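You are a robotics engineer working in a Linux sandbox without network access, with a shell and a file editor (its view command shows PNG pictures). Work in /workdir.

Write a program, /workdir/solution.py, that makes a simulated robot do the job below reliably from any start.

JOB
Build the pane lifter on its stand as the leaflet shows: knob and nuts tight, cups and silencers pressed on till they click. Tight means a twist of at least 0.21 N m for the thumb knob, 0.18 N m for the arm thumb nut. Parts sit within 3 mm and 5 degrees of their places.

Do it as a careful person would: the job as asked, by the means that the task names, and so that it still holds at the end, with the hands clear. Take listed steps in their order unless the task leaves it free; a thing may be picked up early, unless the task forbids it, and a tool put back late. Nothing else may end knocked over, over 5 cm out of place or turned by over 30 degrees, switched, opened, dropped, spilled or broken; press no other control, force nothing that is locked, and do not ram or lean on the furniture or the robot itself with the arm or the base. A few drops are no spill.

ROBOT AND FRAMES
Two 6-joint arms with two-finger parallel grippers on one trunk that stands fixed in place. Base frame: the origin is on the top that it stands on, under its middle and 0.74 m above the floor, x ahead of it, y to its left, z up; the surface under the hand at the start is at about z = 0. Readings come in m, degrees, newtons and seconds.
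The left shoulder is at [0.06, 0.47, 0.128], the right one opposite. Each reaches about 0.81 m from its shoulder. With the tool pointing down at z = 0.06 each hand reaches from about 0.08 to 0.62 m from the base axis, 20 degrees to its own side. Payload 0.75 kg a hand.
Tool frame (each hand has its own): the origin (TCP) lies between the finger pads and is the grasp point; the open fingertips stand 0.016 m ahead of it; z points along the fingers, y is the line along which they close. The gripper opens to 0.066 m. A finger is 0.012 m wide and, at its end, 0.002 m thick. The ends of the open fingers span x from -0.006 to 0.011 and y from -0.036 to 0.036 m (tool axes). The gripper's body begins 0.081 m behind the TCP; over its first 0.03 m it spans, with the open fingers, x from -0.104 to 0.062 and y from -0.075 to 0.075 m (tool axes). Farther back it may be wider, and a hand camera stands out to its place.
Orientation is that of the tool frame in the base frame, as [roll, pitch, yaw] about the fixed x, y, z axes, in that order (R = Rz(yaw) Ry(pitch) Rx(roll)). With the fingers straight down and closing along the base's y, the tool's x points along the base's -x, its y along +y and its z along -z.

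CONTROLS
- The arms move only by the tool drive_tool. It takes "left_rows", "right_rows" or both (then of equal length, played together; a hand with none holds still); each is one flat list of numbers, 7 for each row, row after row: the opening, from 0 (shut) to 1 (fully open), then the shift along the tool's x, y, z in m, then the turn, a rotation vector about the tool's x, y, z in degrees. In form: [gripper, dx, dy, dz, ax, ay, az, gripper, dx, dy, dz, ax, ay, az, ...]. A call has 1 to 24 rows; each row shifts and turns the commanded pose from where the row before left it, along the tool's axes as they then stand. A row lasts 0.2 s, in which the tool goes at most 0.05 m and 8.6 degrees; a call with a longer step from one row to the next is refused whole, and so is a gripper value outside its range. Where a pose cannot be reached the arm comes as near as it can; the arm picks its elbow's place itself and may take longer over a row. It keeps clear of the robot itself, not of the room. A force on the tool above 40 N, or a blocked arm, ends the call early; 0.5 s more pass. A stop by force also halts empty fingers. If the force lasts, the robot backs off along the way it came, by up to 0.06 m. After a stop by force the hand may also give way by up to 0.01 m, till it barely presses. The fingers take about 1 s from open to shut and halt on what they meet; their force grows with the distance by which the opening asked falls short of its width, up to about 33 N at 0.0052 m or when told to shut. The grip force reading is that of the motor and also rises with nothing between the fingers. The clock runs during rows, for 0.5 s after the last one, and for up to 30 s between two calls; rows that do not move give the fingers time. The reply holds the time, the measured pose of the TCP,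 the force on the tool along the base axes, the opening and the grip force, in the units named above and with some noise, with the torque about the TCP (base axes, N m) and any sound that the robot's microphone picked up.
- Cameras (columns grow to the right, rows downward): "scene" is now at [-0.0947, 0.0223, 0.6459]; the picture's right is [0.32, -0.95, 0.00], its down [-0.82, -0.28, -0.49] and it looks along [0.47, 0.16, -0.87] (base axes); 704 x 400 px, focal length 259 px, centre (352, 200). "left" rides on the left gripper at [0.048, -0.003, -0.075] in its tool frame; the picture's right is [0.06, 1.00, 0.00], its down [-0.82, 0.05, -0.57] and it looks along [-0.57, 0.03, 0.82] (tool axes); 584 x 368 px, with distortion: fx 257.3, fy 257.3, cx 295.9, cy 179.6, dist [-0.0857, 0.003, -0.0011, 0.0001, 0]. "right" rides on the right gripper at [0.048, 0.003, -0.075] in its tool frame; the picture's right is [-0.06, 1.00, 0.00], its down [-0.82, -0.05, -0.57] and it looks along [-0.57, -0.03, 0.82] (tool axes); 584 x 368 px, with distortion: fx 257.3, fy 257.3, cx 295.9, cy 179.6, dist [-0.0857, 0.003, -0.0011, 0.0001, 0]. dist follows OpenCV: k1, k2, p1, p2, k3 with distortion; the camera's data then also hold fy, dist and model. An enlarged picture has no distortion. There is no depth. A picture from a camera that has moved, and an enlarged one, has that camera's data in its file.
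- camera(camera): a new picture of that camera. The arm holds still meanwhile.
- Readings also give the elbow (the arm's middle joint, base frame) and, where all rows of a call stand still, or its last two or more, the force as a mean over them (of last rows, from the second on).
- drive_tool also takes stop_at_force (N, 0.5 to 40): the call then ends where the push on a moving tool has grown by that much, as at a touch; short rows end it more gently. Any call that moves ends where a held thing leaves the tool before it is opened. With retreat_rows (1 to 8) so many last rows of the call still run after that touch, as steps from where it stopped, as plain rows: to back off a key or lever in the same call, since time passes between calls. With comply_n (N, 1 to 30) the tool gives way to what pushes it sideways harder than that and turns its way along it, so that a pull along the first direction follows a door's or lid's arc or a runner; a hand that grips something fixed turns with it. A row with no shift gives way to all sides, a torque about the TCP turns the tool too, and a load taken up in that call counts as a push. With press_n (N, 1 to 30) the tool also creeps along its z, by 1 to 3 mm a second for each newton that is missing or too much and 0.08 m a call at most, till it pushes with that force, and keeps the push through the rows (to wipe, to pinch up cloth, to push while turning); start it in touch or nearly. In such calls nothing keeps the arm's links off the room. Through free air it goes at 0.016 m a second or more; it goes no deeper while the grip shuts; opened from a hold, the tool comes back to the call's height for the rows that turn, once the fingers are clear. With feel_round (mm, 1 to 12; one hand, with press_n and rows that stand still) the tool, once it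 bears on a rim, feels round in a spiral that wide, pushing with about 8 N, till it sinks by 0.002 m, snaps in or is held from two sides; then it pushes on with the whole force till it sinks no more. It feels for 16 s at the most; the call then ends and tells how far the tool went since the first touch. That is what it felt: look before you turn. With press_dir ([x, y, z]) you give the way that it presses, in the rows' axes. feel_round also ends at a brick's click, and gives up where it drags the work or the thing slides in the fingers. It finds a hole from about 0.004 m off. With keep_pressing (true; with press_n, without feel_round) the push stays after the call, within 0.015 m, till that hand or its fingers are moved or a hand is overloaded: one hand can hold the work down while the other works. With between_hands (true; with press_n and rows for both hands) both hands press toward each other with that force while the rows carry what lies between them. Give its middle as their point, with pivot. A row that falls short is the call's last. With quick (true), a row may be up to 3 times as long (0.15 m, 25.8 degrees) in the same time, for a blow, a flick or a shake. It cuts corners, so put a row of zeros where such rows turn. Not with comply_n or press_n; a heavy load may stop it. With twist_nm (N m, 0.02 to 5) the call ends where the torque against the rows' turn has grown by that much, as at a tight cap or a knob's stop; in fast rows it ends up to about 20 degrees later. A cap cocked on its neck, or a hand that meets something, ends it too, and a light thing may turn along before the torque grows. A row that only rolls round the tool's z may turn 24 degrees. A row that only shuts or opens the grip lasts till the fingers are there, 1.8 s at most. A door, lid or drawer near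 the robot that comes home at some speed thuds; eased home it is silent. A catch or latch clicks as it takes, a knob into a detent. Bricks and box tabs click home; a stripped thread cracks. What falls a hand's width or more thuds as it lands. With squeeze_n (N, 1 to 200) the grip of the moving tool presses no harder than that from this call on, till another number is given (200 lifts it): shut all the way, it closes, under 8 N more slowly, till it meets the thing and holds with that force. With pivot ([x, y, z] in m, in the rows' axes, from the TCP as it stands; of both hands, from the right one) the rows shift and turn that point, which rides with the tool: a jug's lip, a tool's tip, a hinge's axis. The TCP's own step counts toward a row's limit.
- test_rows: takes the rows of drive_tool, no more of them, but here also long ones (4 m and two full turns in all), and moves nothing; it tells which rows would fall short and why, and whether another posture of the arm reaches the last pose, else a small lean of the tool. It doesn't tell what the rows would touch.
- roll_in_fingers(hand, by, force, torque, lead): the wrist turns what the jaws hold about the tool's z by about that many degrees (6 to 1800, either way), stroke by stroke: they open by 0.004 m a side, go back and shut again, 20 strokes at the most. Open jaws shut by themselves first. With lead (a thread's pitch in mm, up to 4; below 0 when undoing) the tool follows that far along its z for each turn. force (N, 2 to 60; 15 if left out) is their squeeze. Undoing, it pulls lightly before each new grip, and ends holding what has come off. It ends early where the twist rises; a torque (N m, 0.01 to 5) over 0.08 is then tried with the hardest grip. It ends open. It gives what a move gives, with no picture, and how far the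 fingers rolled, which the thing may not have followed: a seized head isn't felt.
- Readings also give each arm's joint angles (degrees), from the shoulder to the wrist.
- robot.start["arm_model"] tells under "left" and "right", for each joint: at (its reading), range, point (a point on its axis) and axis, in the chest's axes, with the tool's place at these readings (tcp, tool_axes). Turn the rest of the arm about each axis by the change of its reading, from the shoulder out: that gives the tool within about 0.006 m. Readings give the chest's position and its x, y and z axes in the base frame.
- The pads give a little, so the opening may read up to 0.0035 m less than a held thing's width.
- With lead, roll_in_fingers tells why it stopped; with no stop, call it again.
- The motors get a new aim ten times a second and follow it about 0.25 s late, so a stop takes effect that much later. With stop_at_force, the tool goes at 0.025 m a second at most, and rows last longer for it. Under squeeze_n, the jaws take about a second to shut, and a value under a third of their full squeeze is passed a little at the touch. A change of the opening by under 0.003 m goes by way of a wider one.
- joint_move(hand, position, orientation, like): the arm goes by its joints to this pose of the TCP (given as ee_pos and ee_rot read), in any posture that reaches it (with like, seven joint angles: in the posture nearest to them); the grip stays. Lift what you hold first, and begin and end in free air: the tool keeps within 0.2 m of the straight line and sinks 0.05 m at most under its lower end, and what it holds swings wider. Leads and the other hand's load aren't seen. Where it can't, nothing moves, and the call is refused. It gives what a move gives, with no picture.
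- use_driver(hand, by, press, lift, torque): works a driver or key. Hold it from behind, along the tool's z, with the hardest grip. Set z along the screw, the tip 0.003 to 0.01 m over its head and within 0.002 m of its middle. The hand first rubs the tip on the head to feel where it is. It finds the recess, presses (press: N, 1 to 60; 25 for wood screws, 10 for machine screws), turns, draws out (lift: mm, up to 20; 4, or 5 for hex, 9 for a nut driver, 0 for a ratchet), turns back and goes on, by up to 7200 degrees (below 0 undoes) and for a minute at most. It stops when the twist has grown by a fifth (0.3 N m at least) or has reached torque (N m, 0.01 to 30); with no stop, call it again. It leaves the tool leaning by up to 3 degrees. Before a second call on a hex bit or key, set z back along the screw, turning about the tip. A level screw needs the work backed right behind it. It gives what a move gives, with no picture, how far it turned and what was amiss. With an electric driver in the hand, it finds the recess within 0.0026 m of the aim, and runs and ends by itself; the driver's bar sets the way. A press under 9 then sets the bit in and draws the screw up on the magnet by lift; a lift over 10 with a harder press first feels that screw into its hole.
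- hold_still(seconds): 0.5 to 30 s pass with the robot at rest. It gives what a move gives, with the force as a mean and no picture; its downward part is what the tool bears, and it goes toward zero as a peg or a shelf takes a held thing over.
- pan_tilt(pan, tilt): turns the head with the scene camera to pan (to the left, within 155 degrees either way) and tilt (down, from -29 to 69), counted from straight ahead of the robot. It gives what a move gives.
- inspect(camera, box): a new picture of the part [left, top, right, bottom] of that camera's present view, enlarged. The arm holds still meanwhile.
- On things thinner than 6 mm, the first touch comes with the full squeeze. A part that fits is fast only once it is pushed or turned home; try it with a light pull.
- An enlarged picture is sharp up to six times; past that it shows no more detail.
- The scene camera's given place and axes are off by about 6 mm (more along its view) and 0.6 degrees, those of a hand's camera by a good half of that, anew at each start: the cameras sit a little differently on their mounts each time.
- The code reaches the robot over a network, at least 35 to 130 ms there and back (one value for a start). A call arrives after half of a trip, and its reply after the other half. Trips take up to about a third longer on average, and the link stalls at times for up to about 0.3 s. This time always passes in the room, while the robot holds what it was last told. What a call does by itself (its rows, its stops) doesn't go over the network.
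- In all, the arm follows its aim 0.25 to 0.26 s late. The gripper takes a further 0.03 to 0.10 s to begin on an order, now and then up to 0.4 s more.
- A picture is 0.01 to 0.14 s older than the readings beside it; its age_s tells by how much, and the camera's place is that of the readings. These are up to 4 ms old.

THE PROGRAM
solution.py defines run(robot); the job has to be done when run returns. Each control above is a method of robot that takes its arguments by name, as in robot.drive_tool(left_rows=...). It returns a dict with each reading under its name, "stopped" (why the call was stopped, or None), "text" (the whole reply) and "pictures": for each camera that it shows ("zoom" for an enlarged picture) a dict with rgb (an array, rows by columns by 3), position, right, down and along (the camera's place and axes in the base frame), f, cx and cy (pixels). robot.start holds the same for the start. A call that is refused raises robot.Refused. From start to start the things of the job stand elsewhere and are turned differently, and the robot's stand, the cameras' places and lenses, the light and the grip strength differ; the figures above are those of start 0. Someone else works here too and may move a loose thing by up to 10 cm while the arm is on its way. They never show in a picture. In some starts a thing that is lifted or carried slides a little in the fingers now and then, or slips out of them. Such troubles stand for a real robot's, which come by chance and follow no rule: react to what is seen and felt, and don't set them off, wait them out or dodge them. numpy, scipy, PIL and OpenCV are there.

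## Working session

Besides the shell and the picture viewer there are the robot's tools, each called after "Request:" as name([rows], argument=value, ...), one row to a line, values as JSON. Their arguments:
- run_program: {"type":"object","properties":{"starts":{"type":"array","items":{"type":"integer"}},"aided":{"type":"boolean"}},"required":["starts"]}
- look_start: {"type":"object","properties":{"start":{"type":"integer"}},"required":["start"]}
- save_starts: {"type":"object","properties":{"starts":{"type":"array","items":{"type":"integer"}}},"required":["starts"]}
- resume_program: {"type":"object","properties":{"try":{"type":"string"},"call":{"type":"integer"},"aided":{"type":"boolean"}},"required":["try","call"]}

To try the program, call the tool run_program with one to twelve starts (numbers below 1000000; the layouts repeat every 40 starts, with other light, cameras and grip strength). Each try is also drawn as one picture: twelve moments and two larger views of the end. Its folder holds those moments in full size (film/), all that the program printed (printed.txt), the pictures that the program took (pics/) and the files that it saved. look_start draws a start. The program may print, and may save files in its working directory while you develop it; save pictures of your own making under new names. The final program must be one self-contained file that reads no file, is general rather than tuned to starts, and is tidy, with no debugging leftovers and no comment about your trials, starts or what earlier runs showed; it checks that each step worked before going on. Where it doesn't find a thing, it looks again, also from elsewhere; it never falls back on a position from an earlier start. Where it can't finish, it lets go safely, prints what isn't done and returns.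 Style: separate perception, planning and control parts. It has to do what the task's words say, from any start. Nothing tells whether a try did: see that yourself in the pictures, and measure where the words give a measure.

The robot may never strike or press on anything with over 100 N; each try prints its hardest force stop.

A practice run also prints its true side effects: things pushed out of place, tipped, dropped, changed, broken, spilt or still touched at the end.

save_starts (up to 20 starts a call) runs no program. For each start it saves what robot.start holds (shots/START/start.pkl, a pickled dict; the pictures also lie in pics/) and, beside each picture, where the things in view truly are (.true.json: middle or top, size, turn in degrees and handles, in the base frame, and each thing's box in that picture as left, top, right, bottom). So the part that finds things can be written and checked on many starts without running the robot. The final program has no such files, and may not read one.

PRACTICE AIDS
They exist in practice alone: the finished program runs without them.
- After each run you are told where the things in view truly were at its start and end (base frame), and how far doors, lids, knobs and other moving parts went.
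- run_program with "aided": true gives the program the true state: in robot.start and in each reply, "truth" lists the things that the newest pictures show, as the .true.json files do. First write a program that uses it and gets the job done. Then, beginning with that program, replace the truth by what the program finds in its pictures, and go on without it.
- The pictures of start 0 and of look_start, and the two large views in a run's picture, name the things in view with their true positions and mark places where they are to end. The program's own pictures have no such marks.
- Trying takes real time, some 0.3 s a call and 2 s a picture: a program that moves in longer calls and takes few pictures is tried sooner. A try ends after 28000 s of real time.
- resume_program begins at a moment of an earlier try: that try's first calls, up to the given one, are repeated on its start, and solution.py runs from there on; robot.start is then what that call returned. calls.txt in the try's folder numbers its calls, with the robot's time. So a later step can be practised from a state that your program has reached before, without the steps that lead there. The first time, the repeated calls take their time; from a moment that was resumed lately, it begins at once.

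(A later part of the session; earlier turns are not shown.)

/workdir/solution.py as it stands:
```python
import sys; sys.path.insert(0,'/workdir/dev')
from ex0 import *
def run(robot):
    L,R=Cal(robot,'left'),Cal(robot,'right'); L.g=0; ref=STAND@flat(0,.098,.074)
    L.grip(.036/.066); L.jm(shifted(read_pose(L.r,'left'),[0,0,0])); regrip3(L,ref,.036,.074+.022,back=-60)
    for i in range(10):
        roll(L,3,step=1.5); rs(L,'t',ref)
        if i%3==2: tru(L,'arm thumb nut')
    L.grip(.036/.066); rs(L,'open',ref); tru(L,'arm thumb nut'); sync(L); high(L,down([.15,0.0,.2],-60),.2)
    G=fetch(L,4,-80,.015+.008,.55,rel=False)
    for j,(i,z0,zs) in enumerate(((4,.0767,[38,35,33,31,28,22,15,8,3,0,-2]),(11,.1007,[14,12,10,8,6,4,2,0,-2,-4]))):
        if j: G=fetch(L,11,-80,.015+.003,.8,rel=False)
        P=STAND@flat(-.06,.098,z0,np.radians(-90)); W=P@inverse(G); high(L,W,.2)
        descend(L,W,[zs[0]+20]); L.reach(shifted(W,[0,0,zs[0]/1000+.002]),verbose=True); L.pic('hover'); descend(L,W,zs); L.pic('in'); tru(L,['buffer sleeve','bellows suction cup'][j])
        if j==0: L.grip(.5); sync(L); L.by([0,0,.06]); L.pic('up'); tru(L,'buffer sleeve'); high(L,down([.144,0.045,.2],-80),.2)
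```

View /workdir/pics/b.png

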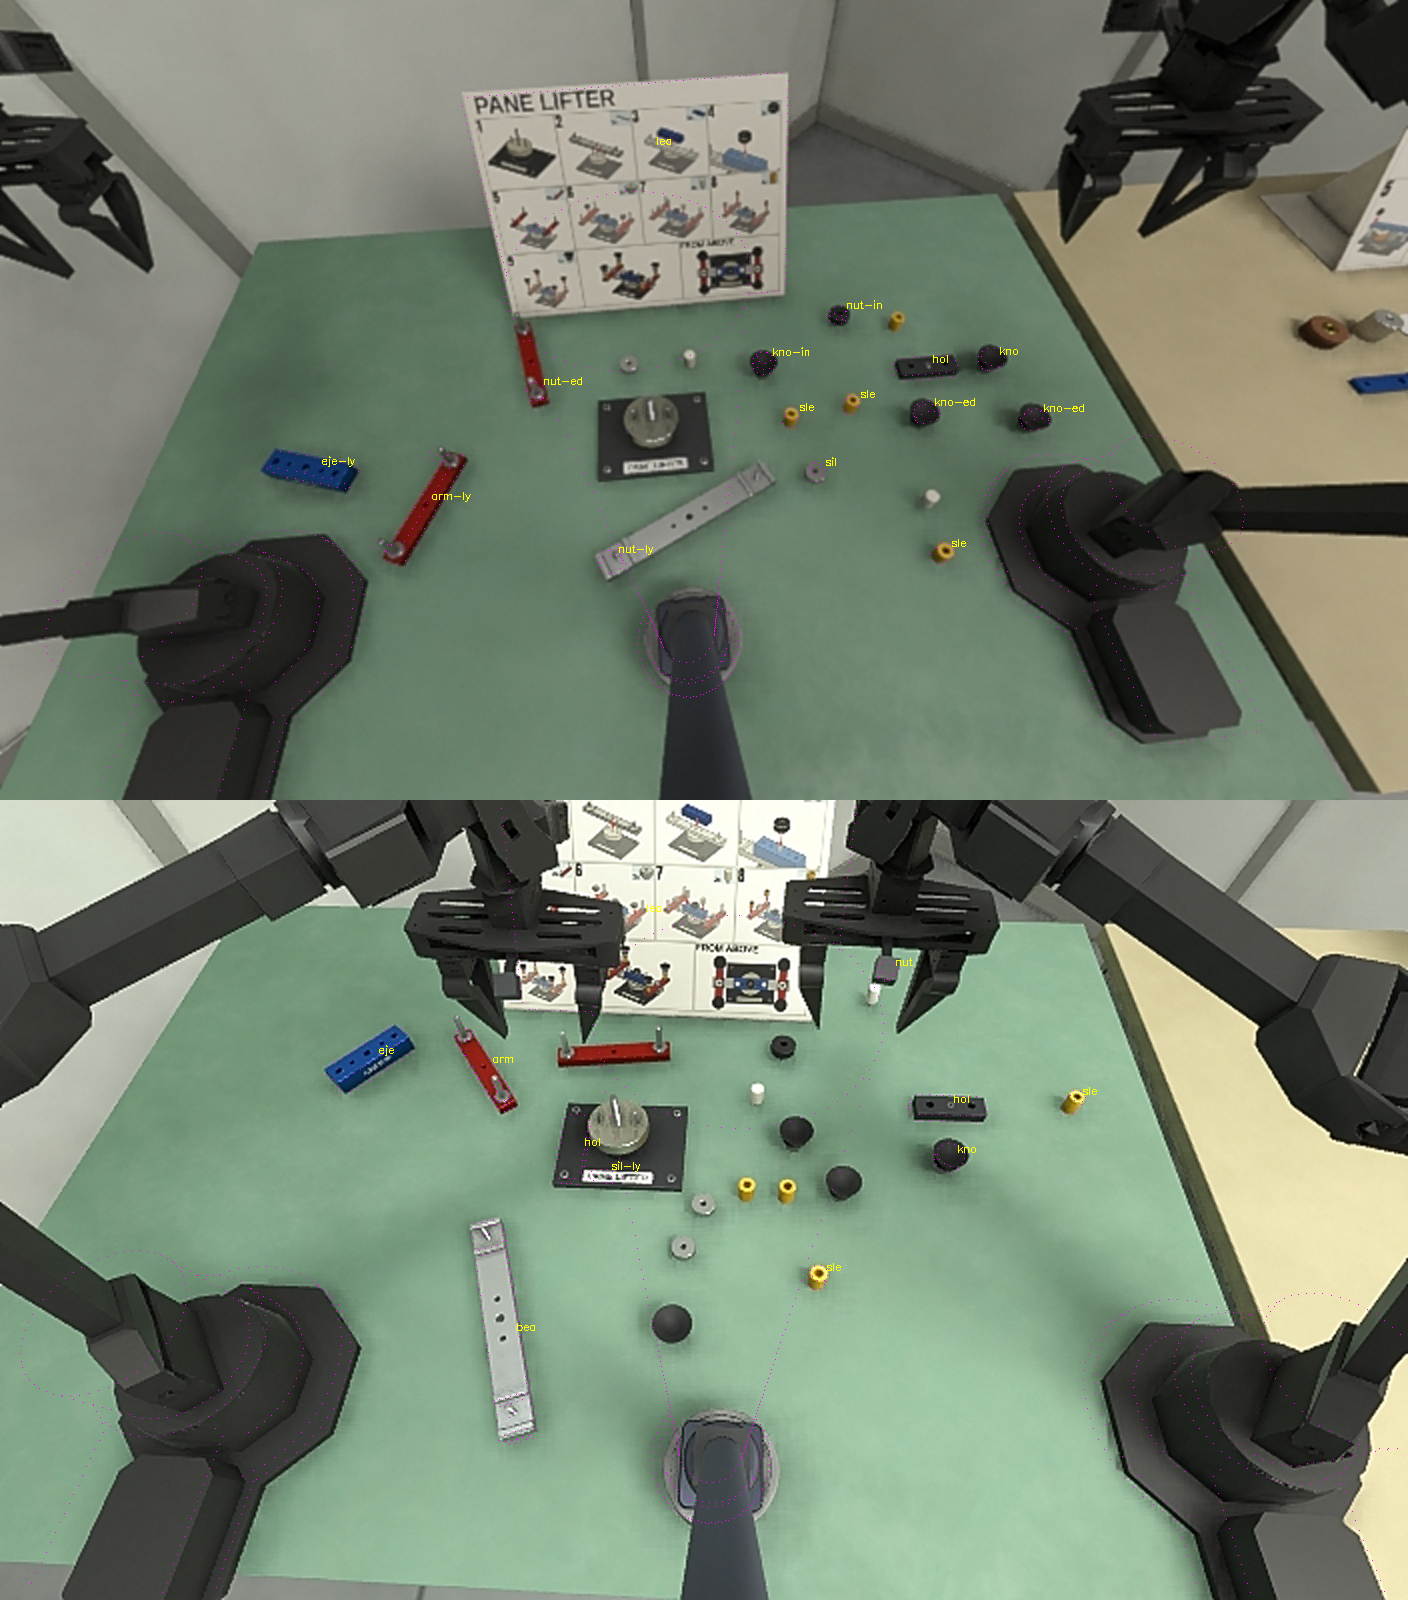

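```bash
cd /workdir && ls && ls parts dev && wc -l parts/*.py && cat build.py && cat parts/a_geom.py
```

```text
build.py
dev
parts
pics
runs
shots
solution.py
src
start0
dev:
__pycache__
ba_in.pkl
ba_out.pkl
cal1.pkl
ex0.py
finger.pkl
kin0.py
lib0.py
mont.py
prog.py
res.pkl
shapes0.py
show.py
t1.py
t10.py
t11.py
t12.py
t13.py
t14.py
t15.py
t16.py
t17.py
t2.py
t3.py
t4.py
t5.py
t6.py
t7.py
t8.py
t9.py
v1.py
v2.py
view0.py

parts:
a_geom.py
b_models.py
c_vision.py
d_world.py
  231 parts/a_geom.py
  215 parts/b_models.py
  323 parts/c_vision.py
  321 parts/d_world.py
 1090 total
import glob,sys
def build(hook=None,out='solution.py'):
    s='\n\n'.join(open(f).read() for f in sorted(glob.glob('/workdir/parts/*.py')))
    open('/workdir/dev/prog.py','w').write(s)
    if hook: s+='\n\n'+open(hook).read()
    if out: open('/workdir/'+out,'w').write(s)
if __name__=='__main__':
    a=sys.argv[1:]
    build(a[0] if a and a[0] not in('none','final') else None, None if not a or a[0]=='none' else 'solution.py')
"""Builds the pane lifter on its stand with two arms.

Geometry and models come first, then perception (World), planning (Planner), control (Hand) and the job (Job).
Lengths are in metres and angles in radians, unless a comment says otherwise.
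"""
import math
from dataclasses import dataclass, field

import cv2
import numpy as np
from scipy.spatial import ConvexHull
from scipy.spatial.transform import Rotation

MM = 0.001
DEGREE = math.pi / 180
UP = np.array([0.0, 0.0, 1.0])


# ======================================================================================
# Rigid motions
# ======================================================================================

def turn(vector):
    return cv2.Rodrigues(np.array(vector, float))[0]


def turn_vector(matrix):
    return Rotation.from_matrix(matrix).as_rotvec()


def frame(position=(0.0, 0.0, 0.0), axes=None):
    pose = np.eye(4)
    pose[:3, 3] = position
    if axes is not None:
        pose[:3, :3] = axes
    return pose


def about_y(angle):
    cos, sin = math.cos(angle), math.sin(angle)
    return np.array([[cos, 0, sin], [0, 1, 0], [-sin, 0, cos]])


def about_z(angle):
    cos, sin = math.cos(angle), math.sin(angle)
    return np.array([[cos, -sin, 0], [sin, cos, 0], [0, 0, 1]])


def flat(x, y, z=0.0, yaw=0.0):
    return frame((x, y, z), about_z(yaw))


def inverse(pose):
    return frame(-pose[:3, :3].T @ pose[:3, 3], pose[:3, :3].T)


def apply(pose, points):
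    return np.asarray(points, float) @ pose[:3, :3].T + pose[:3, 3]


def nudge(step):
    """A pose from three shifts and a rotation vector."""
    return frame(step[:3], turn(step[3:]))


def difference(start, end):
    """The step, in the axes of start, that leads to end."""
    change = inverse(start) @ end
    return np.r_[change[:3, 3], turn_vector(change[:3, :3])]


def adjoint(pose):
    """Carries a small step from the axes of pose into the axes around it."""
    x, y, z = pose[:3, 3]
    result = np.zeros((6, 6))
    result[:3, :3] = result[3:, 3:] = pose[:3, :3]
    result[:3, 3:] = np.array([[0, -z, y], [z, 0, -x], [-y, x, 0]]) @ pose[:3, :3]
    return result


def shifted(pose, shift):
    return frame(pose[:3, 3] + shift, pose[:3, :3])


def turned(pose, rotation, point):
    """The pose turned by a rotation matrix about a point."""
    return frame(point - rotation @ point, rotation) @ pose


def heading(pose):
    return math.atan2(pose[1, 0], pose[0, 0])


def tilt(pose):
    return math.acos(np.clip(pose[2, 2], -1, 1))


def scatter(shift, spin, point=(0.0, 0.0, 0.0)):
    """The covariance of a pose that may shift (mm, per axis) and turn about a point (degrees, per axis)."""
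    spread = adjoint(frame(point)) * np.r_[np.ones(3) * shift * MM, np.ones(3) * spin * DEGREE]
    return spread @ spread.T


def wrap(angle, period=2 * np.pi):
    return (angle + period / 2) % period - period / 2


def unit(vectors):
    return vectors / np.maximum(np.linalg.norm(vectors, axis=-1, keepdims=True), 1e-12)


# ======================================================================================
# Shapes
# ======================================================================================

class Solid:
    """A convex piece, kept as corner points and bounding planes."""

    def __init__(self, corners):
        self.corners = np.array(corners, float)
        planes = np.unique(ConvexHull(self.corners).equations.round(7), axis=0)
        self.normals, self.offsets = planes[:, :3], planes[:, 3]
        self.middle = (self.corners.min(0) + self.corners.max(0)) / 2
        self.radius = np.linalg.norm(self.corners - self.middle, axis=1).max()

    def skin(self, spacing):
        """Points that cover the surface, no farther apart than the spacing."""
        points = []
        for a, b, c in self.corners[ConvexHull(self.corners).simplices]:
            count = math.ceil(max(np.linalg.norm([b - a, c - a, c - b], axis=1)) / spacing * 2)
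            i, j = np.triu_indices(count + 1)
            points.append(a + (np.outer(i, b - a) + np.outer(count - j, c - a)) / count)
        points = np.vstack(points)
        kept = np.unique(np.round(points / spacing), axis=0, return_index=True)[1]
        return np.vstack([self.corners, points[kept]])

    def hides(self, eye, points, margin):
        """Which sight lines from the eye to the points pass through this piece."""
        rays = points - eye
        along = np.clip(rays @ (self.middle - eye) / (rays * rays).sum(1), 0, 1)
        hidden = np.linalg.norm(eye + along[:, None] * rays - self.middle, axis=1) < self.radius + max(margin, 0)
        if hidden.any():
            slope = rays[hidden] @ self.normals.T
            slope[np.abs(slope) < 1e-12] = 1e-12
            crossing = (margin - self.normals @ eye - self.offsets) / slope
            enter = np.where(slope < 0, crossing, 0).max(1)
            leave = np.where(slope > 0, crossing, 1).min(1)
            hidden[hidden] = enter < leave
        return hidden


class Shape:
    """Convex pieces with the edges that a camera can find on them. Sizes are given in mm."""

    def __init__(self):
        self.solids, self.lines, self.rings, self.cones = [], [], [], []

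    def line(self, start, end):
        self.lines.append((np.array(start, float) * MM, np.array(end, float) * MM))
        return self

    def outline(self, corners):
        for start, end in zip(corners, corners[1:] + corners[:1]):
            self.line(start, end)
        return self

    def ring(self, x, y, z, radius):
        self.rings.append((np.array([x, y, z], float) * MM, radius * MM))
        return self

    def hull(self, corners):
        self.solids.append(Solid(np.array(corners, float) * MM))
        return self

    def box(self, x0, x1, y0, y1, z0, z1, foot=True):
        plan = [(x0, y0), (x1, y0), (x1, y1), (x0, y1)]
        for z in (z0, z1) if foot else (z1,):
            self.outline([(x, y, z) for x, y in plan])
        return self.hull([(x, y, z) for x, y in plan for z in (z0, z1)])

    def cone(self, x, y, z0, z1, r0, r1=None, rims=(True, True), sides=True):
        r1 = r0 if r1 is None else r1
        angles = np.linspace(0, 2 * np.pi, 20, endpoint=False)
        for z, radius, seen in ((z0, r0, rims[0]), (z1, r1, rims[1])):
            if seen:
                self.ring(x, y, z, radius)
        if sides:
            self.cones.append(np.array([x, y, z0, z1, r0, r1]) * MM)
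        return self.hull([(x + r * np.cos(a), y + r * np.sin(a), z) for z, r in ((z0, r0), (z1, r1)) for a in angles])

    @property
    def corners(self):
        return np.vstack([solid.corners for solid in self.solids])

    def skin(self, spacing):
        return np.vstack([solid.skin(spacing) for solid in self.solids])

    def hides(self, eye, points, margin):
        hidden = np.zeros(len(points), bool)
        for solid in self.solids:
            hidden |= solid.hides(eye, points, margin)
        return hidden

    def edges(self, eye, pitch):
        """Points on the edges seen from the eye, about pitch radians apart, and the edges' directions."""
        points, tangents = [], []
        lines = list(self.lines)
        for x, y, z0, z1, r0, r1 in self.cones:
            away = eye[:2] - (x, y)
            cosine = (r0 + (r1 - r0) * (eye[2] - z0) / (z1 - z0)) / max(np.hypot(*away), 1e-9)
            if abs(cosine) < 1:
                for side in (-1, 1):
                    angle = np.arctan2(away[1], away[0]) + side * np.arccos(cosine)
                    out = np.array([np.cos(angle), np.sin(angle), 0.0])
                    lines.append(((x, y, z0) + r0 * out, (x, y, z1) + r1 * out))
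        for start, end in lines:
            count = int(min(np.linalg.norm(unit(end - eye) - unit(start - eye)) / pitch, 60))
            share = (np.arange(count)[:, None] + 1) / (count + 1)
            points.append(start + share * (end - start))
            tangents.append(np.tile(unit(end - start), (count, 1)))
        for middle, radius in self.rings:
            count = int(min(2 * np.pi * radius / np.linalg.norm(middle - eye) / pitch, 72))
            if count >= 5:
                angles = np.linspace(0, 2 * np.pi, count, endpoint=False)
                points.append(middle + radius * np.c_[np.cos(angles), np.sin(angles), 0 * angles])
                tangents.append(np.c_[-np.sin(angles), np.cos(angles), 0 * angles])
        if not points:
            return np.zeros((0, 3)), np.zeros((0, 3))
        points, tangents = np.vstack(points), np.vstack(tangents)
        shown = ~self.hides(eye, points, -0.03 * MM)
        return points[shown], tangents[shown]
```

```bash
cd /workdir && cat parts/b_models.py
```

```text
# ======================================================================================
# Models of the parts, the furniture and the gripper (mm, z up from the underside)
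# ======================================================================================

@dataclass(eq=False)
class Kind:
    name: str
    shape: Shape
    colour: str
    painted: int                     # so many of the shape's first solids have that colour
    shade: tuple = (-9.0, 9.0)       # range of its brightness, as a logarithm of the table's
    count: int = 0                   # so many belong to the lifter
    is_round: bool = False
    grip_height: float = 0.0         # where on its axis the fingers hold it
    bite: float = 0.0                # how far the fingertips go past that point
    grip_width: float = 0.0
    rests: dict = field(default_factory=lambda: {"upright": np.eye(4)})

    def __post_init__(self):
        self.middle = np.mean([solid.middle for solid in self.shape.solids[:self.painted]], axis=0)
        self.radius = np.linalg.norm(self.shape.corners - self.middle, axis=1).max()
        self.grip_point = UP * self.grip_height * MM
        self.width = self.grip_width * MM
        self.skin = self.shape.skin(6 * MM) if self.count else None
        inside = np.vstack([solid.middle + 0.6 * (solid.skin(self.radius / 3) - solid.middle)
                            for solid in self.shape.solids[:self.painted]])
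        self.core = inside[::len(inside) // 60 + 1]

    def may_rest(self, **turns):
        """Adds other ways to lie on the table, each a rotation vector in degrees."""
        for name, vector in turns.items():
            pose = frame(axes=turn(np.radians(vector)))
            foot = apply(pose, self.middle) * (1, 1, 0) + UP * apply(pose, self.shape.corners)[:, 2].min()
            self.rests[name] = shifted(pose, -foot)
        return self


def stand_shape():
    shape = Shape().box(-59.8, 59.8, -74.8, 74.8, 0, 6.9)
    shape.outline([(-54, -40.6, 6.9), (-39.3, -40.6, 6.9), (-39.3, 40.6, 6.9), (-54, 40.6, 6.9)])
    shape.cone(0, 0, 6.9, 34, 20, rims=(False, False), sides=False).cone(0, 0, 34, 49.4, 34)
    shape.cone(0, 0, 49.4, 92.6, 3.6, rims=(False, False))
    for side in (-1, 1):
        shape.cone(0, 22 * side, 49.4, 64, 2.4, rims=(False, False))
        for end in (-1, 1):
            shape.ring(47.4 * end, 62.5 * side, 8.3, 4.8).ring(47.4 * end, 62.5 * side, 8.3, 2)
    return shape


def beam_shape():
    shape = Shape().box(-117.8, 117.8, -16, 16, 0, 11.7).ring(0, 0, 11.7, 4.45)
    for end in (-1, 1):
        shape.ring(22 * end, 0, 11.7, 2.9).cone(STUD * end, 0, 11.7, 36, 2.7, rims=(False, True))
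        for near, far in ((78, 84.5), (111.4, 117.8)):
            shape.box(near * end, far * end, -16, 16, 11.7, 15.3, foot=False)
    return shape


def ejector_shape():
    shape = Shape().box(-52.9, 52.9, -15.9, 15.9, 0, 22).ring(0, 0, 22, 4.4)
    for end in (-1, 1):
        shape.ring(22.1 * end, 0, 22, 2.95).ring(PORT * end, 0, 22, 4.17)
    return shape


def cross_arm_shape():
    shape = Shape().box(-72.9, 72.9, -12, 12, 0, 11.5).ring(0, 0, 11.5, 3.3)
    for end in (-1, 1):
        shape.cone(POST * end, 0, 11.5, 14.8, 8.9, sides=False).cone(POST * end, 0, 14.8, 50, 3.85, rims=(False, True))
    return shape


def thumb_shape(radius, height, hub, neck, bore):
    shape = Shape().cone(0, 0, neck, height, radius).cone(0, 0, 0, neck, hub, rims=(True, False))
    return shape.ring(0, 0, height, bore).ring(0, 0, 0, bore)


def silencer_shape():
    shape = Shape().cone(0, 0, 9.2, 30, 7.9, rims=(True, False)).cone(0, 0, 0, 9.2, 3.9, rims=(True, False))
    return shape.cone(0, 0, 30, 31, 7.9, 6.9, rims=(True, False), sides=False)


def cup_shape():
    shape = Shape().cone(0, 0, 19.5, 29.5, 10.4, 19.8, rims=(False, False))
    shape.cone(0, 0, 29.5, 31, 19.8, rims=(False, True), sides=False)
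    shape.cone(0, 0, 14.6, 19.5, 14.2, 10.4, rims=(True, False)).cone(0, 0, 12, 14.6, 10.4, 14.2, rims=(False, False))
    return shape.cone(0, 0, 0, 12, 9.9, rims=(True, False)).ring(0, 0, 0, 4.2)


def leaflet_shape():
    """A sheet that leans back from its foot on the y axis, cut in strips so that each has a height of its own."""
    shape = Shape().outline([(0, -210, 0), (0, 210, 0), (135, 210, 265), (135, -210, 265)])
    for low in np.arange(8) / 8:
        shape.hull([(135 * s + x, y, 265 * s) for s in (low, low + 1 / 8) for y in (-210, 210) for x in (0, 6)])
    return shape.hull([(135, y, z) for y in (-200, 200) for z in (0, 255)] + [(195, y, 0) for y in (-200, 200)])


def finger_shape(width):
    """Both fingers in the tool frame; each section is (z, x from, x to, y from, y to), y counted from the opening."""
    sections = [(15, -0.4, 9.3, 0, 2), (-25, -15.5, 17.4, 4.2, 19.3), (-47, -25, 28, 6.5, 27), (-81, -27, 28, 8, 28)]
    shape, half = Shape(), width / MM / 2
    for side in (-1, 1):
        for pair in zip(sections, sections[1:]):
            shape.hull([(x, side * (half + y), z) for z, *span in pair for x in span[:2] for y in span[2:]])
        shape.line((9.3, side * half, 15), (-0.4, side * half, 15))
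        shape.line((-0.4, side * half, 15), (-22.7, side * (half + 6.3), -45))
        shape.line((9.3, side * (half + 2), 15), (17.4, side * (half + 19.3), -25))
    return shape


STUD, PORT, POST = 97.8, 41.2, 60.0      # mm from the middle: the beam's studs, the ejector's ports, an arm's posts
BLACK, METAL, WHITE = (-9.0, -0.75), (-0.9, 0.5), (-0.3, 9.0)
FLIP = {"inverted": (0, 180, 0)}

STAND = Kind("stand", stand_shape(), "neutral", 1, BLACK)
LEAFLET = Kind("leaflet", leaflet_shape(), "neutral", 8, WHITE)
HOLDER = Kind("holder", Shape().box(-45, 45, -15, 15, 0, 12), "neutral", 1, BLACK)
BEAM = Kind("main beam", beam_shape(), "neutral", 1, METAL, 1, False, 6, 3.5, 32)
EJECTOR = Kind("ejector", ejector_shape(), "blue", 1, count=1, grip_height=10, bite=4, grip_width=32)
CROSS_ARM = Kind("cross arm", cross_arm_shape(), "red", 1, count=2, grip_height=8, bite=2, grip_width=24)
KNOB = Kind("thumb knob", thumb_shape(15.8, 19, 10, 7.6, 4.1), "neutral", 1, BLACK, 1, True, 12, 3, 31)
NUT = Kind("thumb nut", thumb_shape(13, 16, 9, 6.9, 3.25), "neutral", 1, METAL, 2, True, 11, 3, 25)
SILENCER = Kind("silencer", silencer_shape(), "neutral", 1, WHITE, 2, True, 17, 3, 15.5)
SLEEVE = Kind("sleeve", Shape().cone(0, 0, 0, 24, 8.85).ring(0, 0, 24, 4.4).ring(0, 0, 0, 4.4), "yellow", 1,
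              count=4, is_round=True, grip_height=12, bite=3, grip_width=17)
CUP = Kind("suction cup", cup_shape(), "neutral", 4, BLACK, 4, True, 30, 20, 35)

KNOB.may_rest(lying=(0, 52, 0), edge=(0, 90, 0), **FLIP)
NUT.may_rest(lying=(0, 60, 0), edge=(0, 90, 0), **FLIP)
SILENCER.may_rest(lying=(0, 90, 0), **FLIP)
SLEEVE.may_rest(lying=(0, 90, 0))
CUP.may_rest(lying=(0, 71, 0), **FLIP)
EJECTOR.may_rest(lying=(90, 0, 0))
CROSS_ARM.may_rest(lying=(90, 0, 0))
BEAM.may_rest(lying=(90, 0, 0))
KINDS = (STAND, HOLDER, BEAM, EJECTOR, CROSS_ARM, KNOB, NUT, SILENCER, SLEEVE, CUP)

GRIPPER_BODY = (Shape().box(-28, 28, -75, 75, -106, -81).box(38, 62, -11, 11, -92, -70).box(28, 50, -11, 11, -106, -85)
                .box(-104, -28, -28, 28, -150, -102).box(-32, 28, -28, 28, -215, -106))
POLE = Kind("pole", Shape().cone(0, 0, 0, 16, 54).cone(0, 0, 16, 60, 42).cone(0, 0, 60, 560, 27), "neutral", 3)
ARM_BASE = Kind("arm base", Shape().cone(0, 0, 0, 20, 108).cone(0, 0, 20, 82, 72).cone(0, 0, 82, 165, 58)
                .box(-200, -60, -52, 52, 0, 62), "neutral", 4)
FINGERTIP = 15 * MM                      # the fingertips stand so far ahead of the TCP
PAD_MIDDLE = 3.8 * MM                    # and the middle of their pads so far along the tool's x
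FULL_OPENING = 66 * MM


class Linkage:
    """The kinematics of one arm: waist, shoulder, elbow and a wrist whose three axes meet in a point."""

    MASSES = np.array([0.8, 0.3, 0.5, 0.7])      # upper arm, elbow, forearm and hand, in kg

    def __init__(self, model, chest):
        real = [0, 1, 3, 4, 5, 6]
        points = np.array(model["point"])[real] + chest
        self.shoulder = points[1]
        self.upper = np.linalg.norm(points[2] - points[1])
        self.fore = np.linalg.norm(points[4] - points[2])
        self.hand = np.linalg.norm(np.add(model["tcp"], chest) - points[4])
        upper = points[2] - points[1]
        self.crank = math.atan2(np.cross(UP, upper) @ model["axis"][1], upper[2]) - math.radians(model["at"][1])
        mirror = np.sign(model["axis"][0][2])
        self.signs = np.array([mirror, 1, 1, mirror, 1, mirror])
        self.low, self.high = np.radians(model["range"])[real].T

    def from_readings(self, degrees):
        return np.radians(np.delete(degrees, 2)) * self.signs

    def to_readings(self, joints):
        return np.insert(np.degrees(joints * self.signs), 2, 0.0).tolist()

    def chain(self, joints):
        """The tool's pose, and a point on each joint's axis with that axis."""
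        waist = about_z(joints[0])
        elbow = self.shoulder + self.upper * waist @ about_y(joints[1] + self.crank)[:, 2]
        forearm = waist @ about_y(joints[1] + joints[2])
        wrist = elbow + self.fore * forearm[:, 2]
        hand = forearm @ about_z(joints[3]) @ about_y(joints[4])
        points = np.array([self.shoulder, self.shoulder, elbow, wrist, wrist, wrist])
        axes = np.array([UP, waist[:, 1], waist[:, 1], forearm[:, 2], hand[:, 1], hand[:, 2]])
        return frame(wrist + self.hand * hand[:, 2], hand @ about_z(joints[5])), points, axes

    def forward(self, joints):
        return self.chain(joints)[0]

    def stretch(self, pose):
        """How far the wrist lies from the shoulder, as a share of the arm's length."""
        return np.linalg.norm(pose[:3, 3] - self.hand * pose[:3, 2] - self.shoulder) / (self.upper + self.fore)

    def inverse(self, pose):
        """The joint angles for a pose of the tool, elbow up, or None where it lies out of reach."""
        x, y, z = pose[:3, 3] - self.hand * pose[:3, 2] - self.shoulder
        span = math.hypot(x, y, z)
        cosine = (span ** 2 - self.upper ** 2 - self.fore ** 2) / (2 * self.upper * self.fore)
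        if abs(cosine) >= 1:
            return None
        bend = math.acos(cosine)
        upper = math.acos(z / span) - math.atan2(self.fore * math.sin(bend), self.upper + self.fore * cosine)
        waist = math.atan2(y, x)
        rest = (about_z(waist) @ about_y(upper + bend)).T @ pose[:3, :3]
        return np.array([waist, upper - self.crank, bend + self.crank, math.atan2(rest[1, 2], rest[0, 2]),
                         math.acos(np.clip(rest[2, 2], -1, 1)), math.atan2(rest[2, 1], -rest[2, 0])])

    def allows(self, joints, margin=0.0):
        return joints is not None and np.all(joints > self.low + margin) and np.all(joints < self.high - margin)

    def weight(self, joints):
        """The torque of the arm's own weight about each joint."""
        pose, points, axes = self.chain(joints)
        shoulder, elbow, wrist = points[0], points[2], points[3]
        places = np.array([(shoulder + elbow) / 2, (2 * elbow + wrist) / 3, (elbow + 4 * wrist) / 5,
                           (wrist + pose[:3, 3]) / 2])
        borne = np.array([[1, 1, 1, 1]] * 2 + [[0, 1, 1, 1]] + [[0, 0, 0, 1]] * 3) * self.MASSES
        lever = borne @ places - borne.sum(1)[:, None] * points
        return 9.81 * (lever[:, 0] * axes[:, 1] - lever[:, 1] * axes[:, 0])
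```

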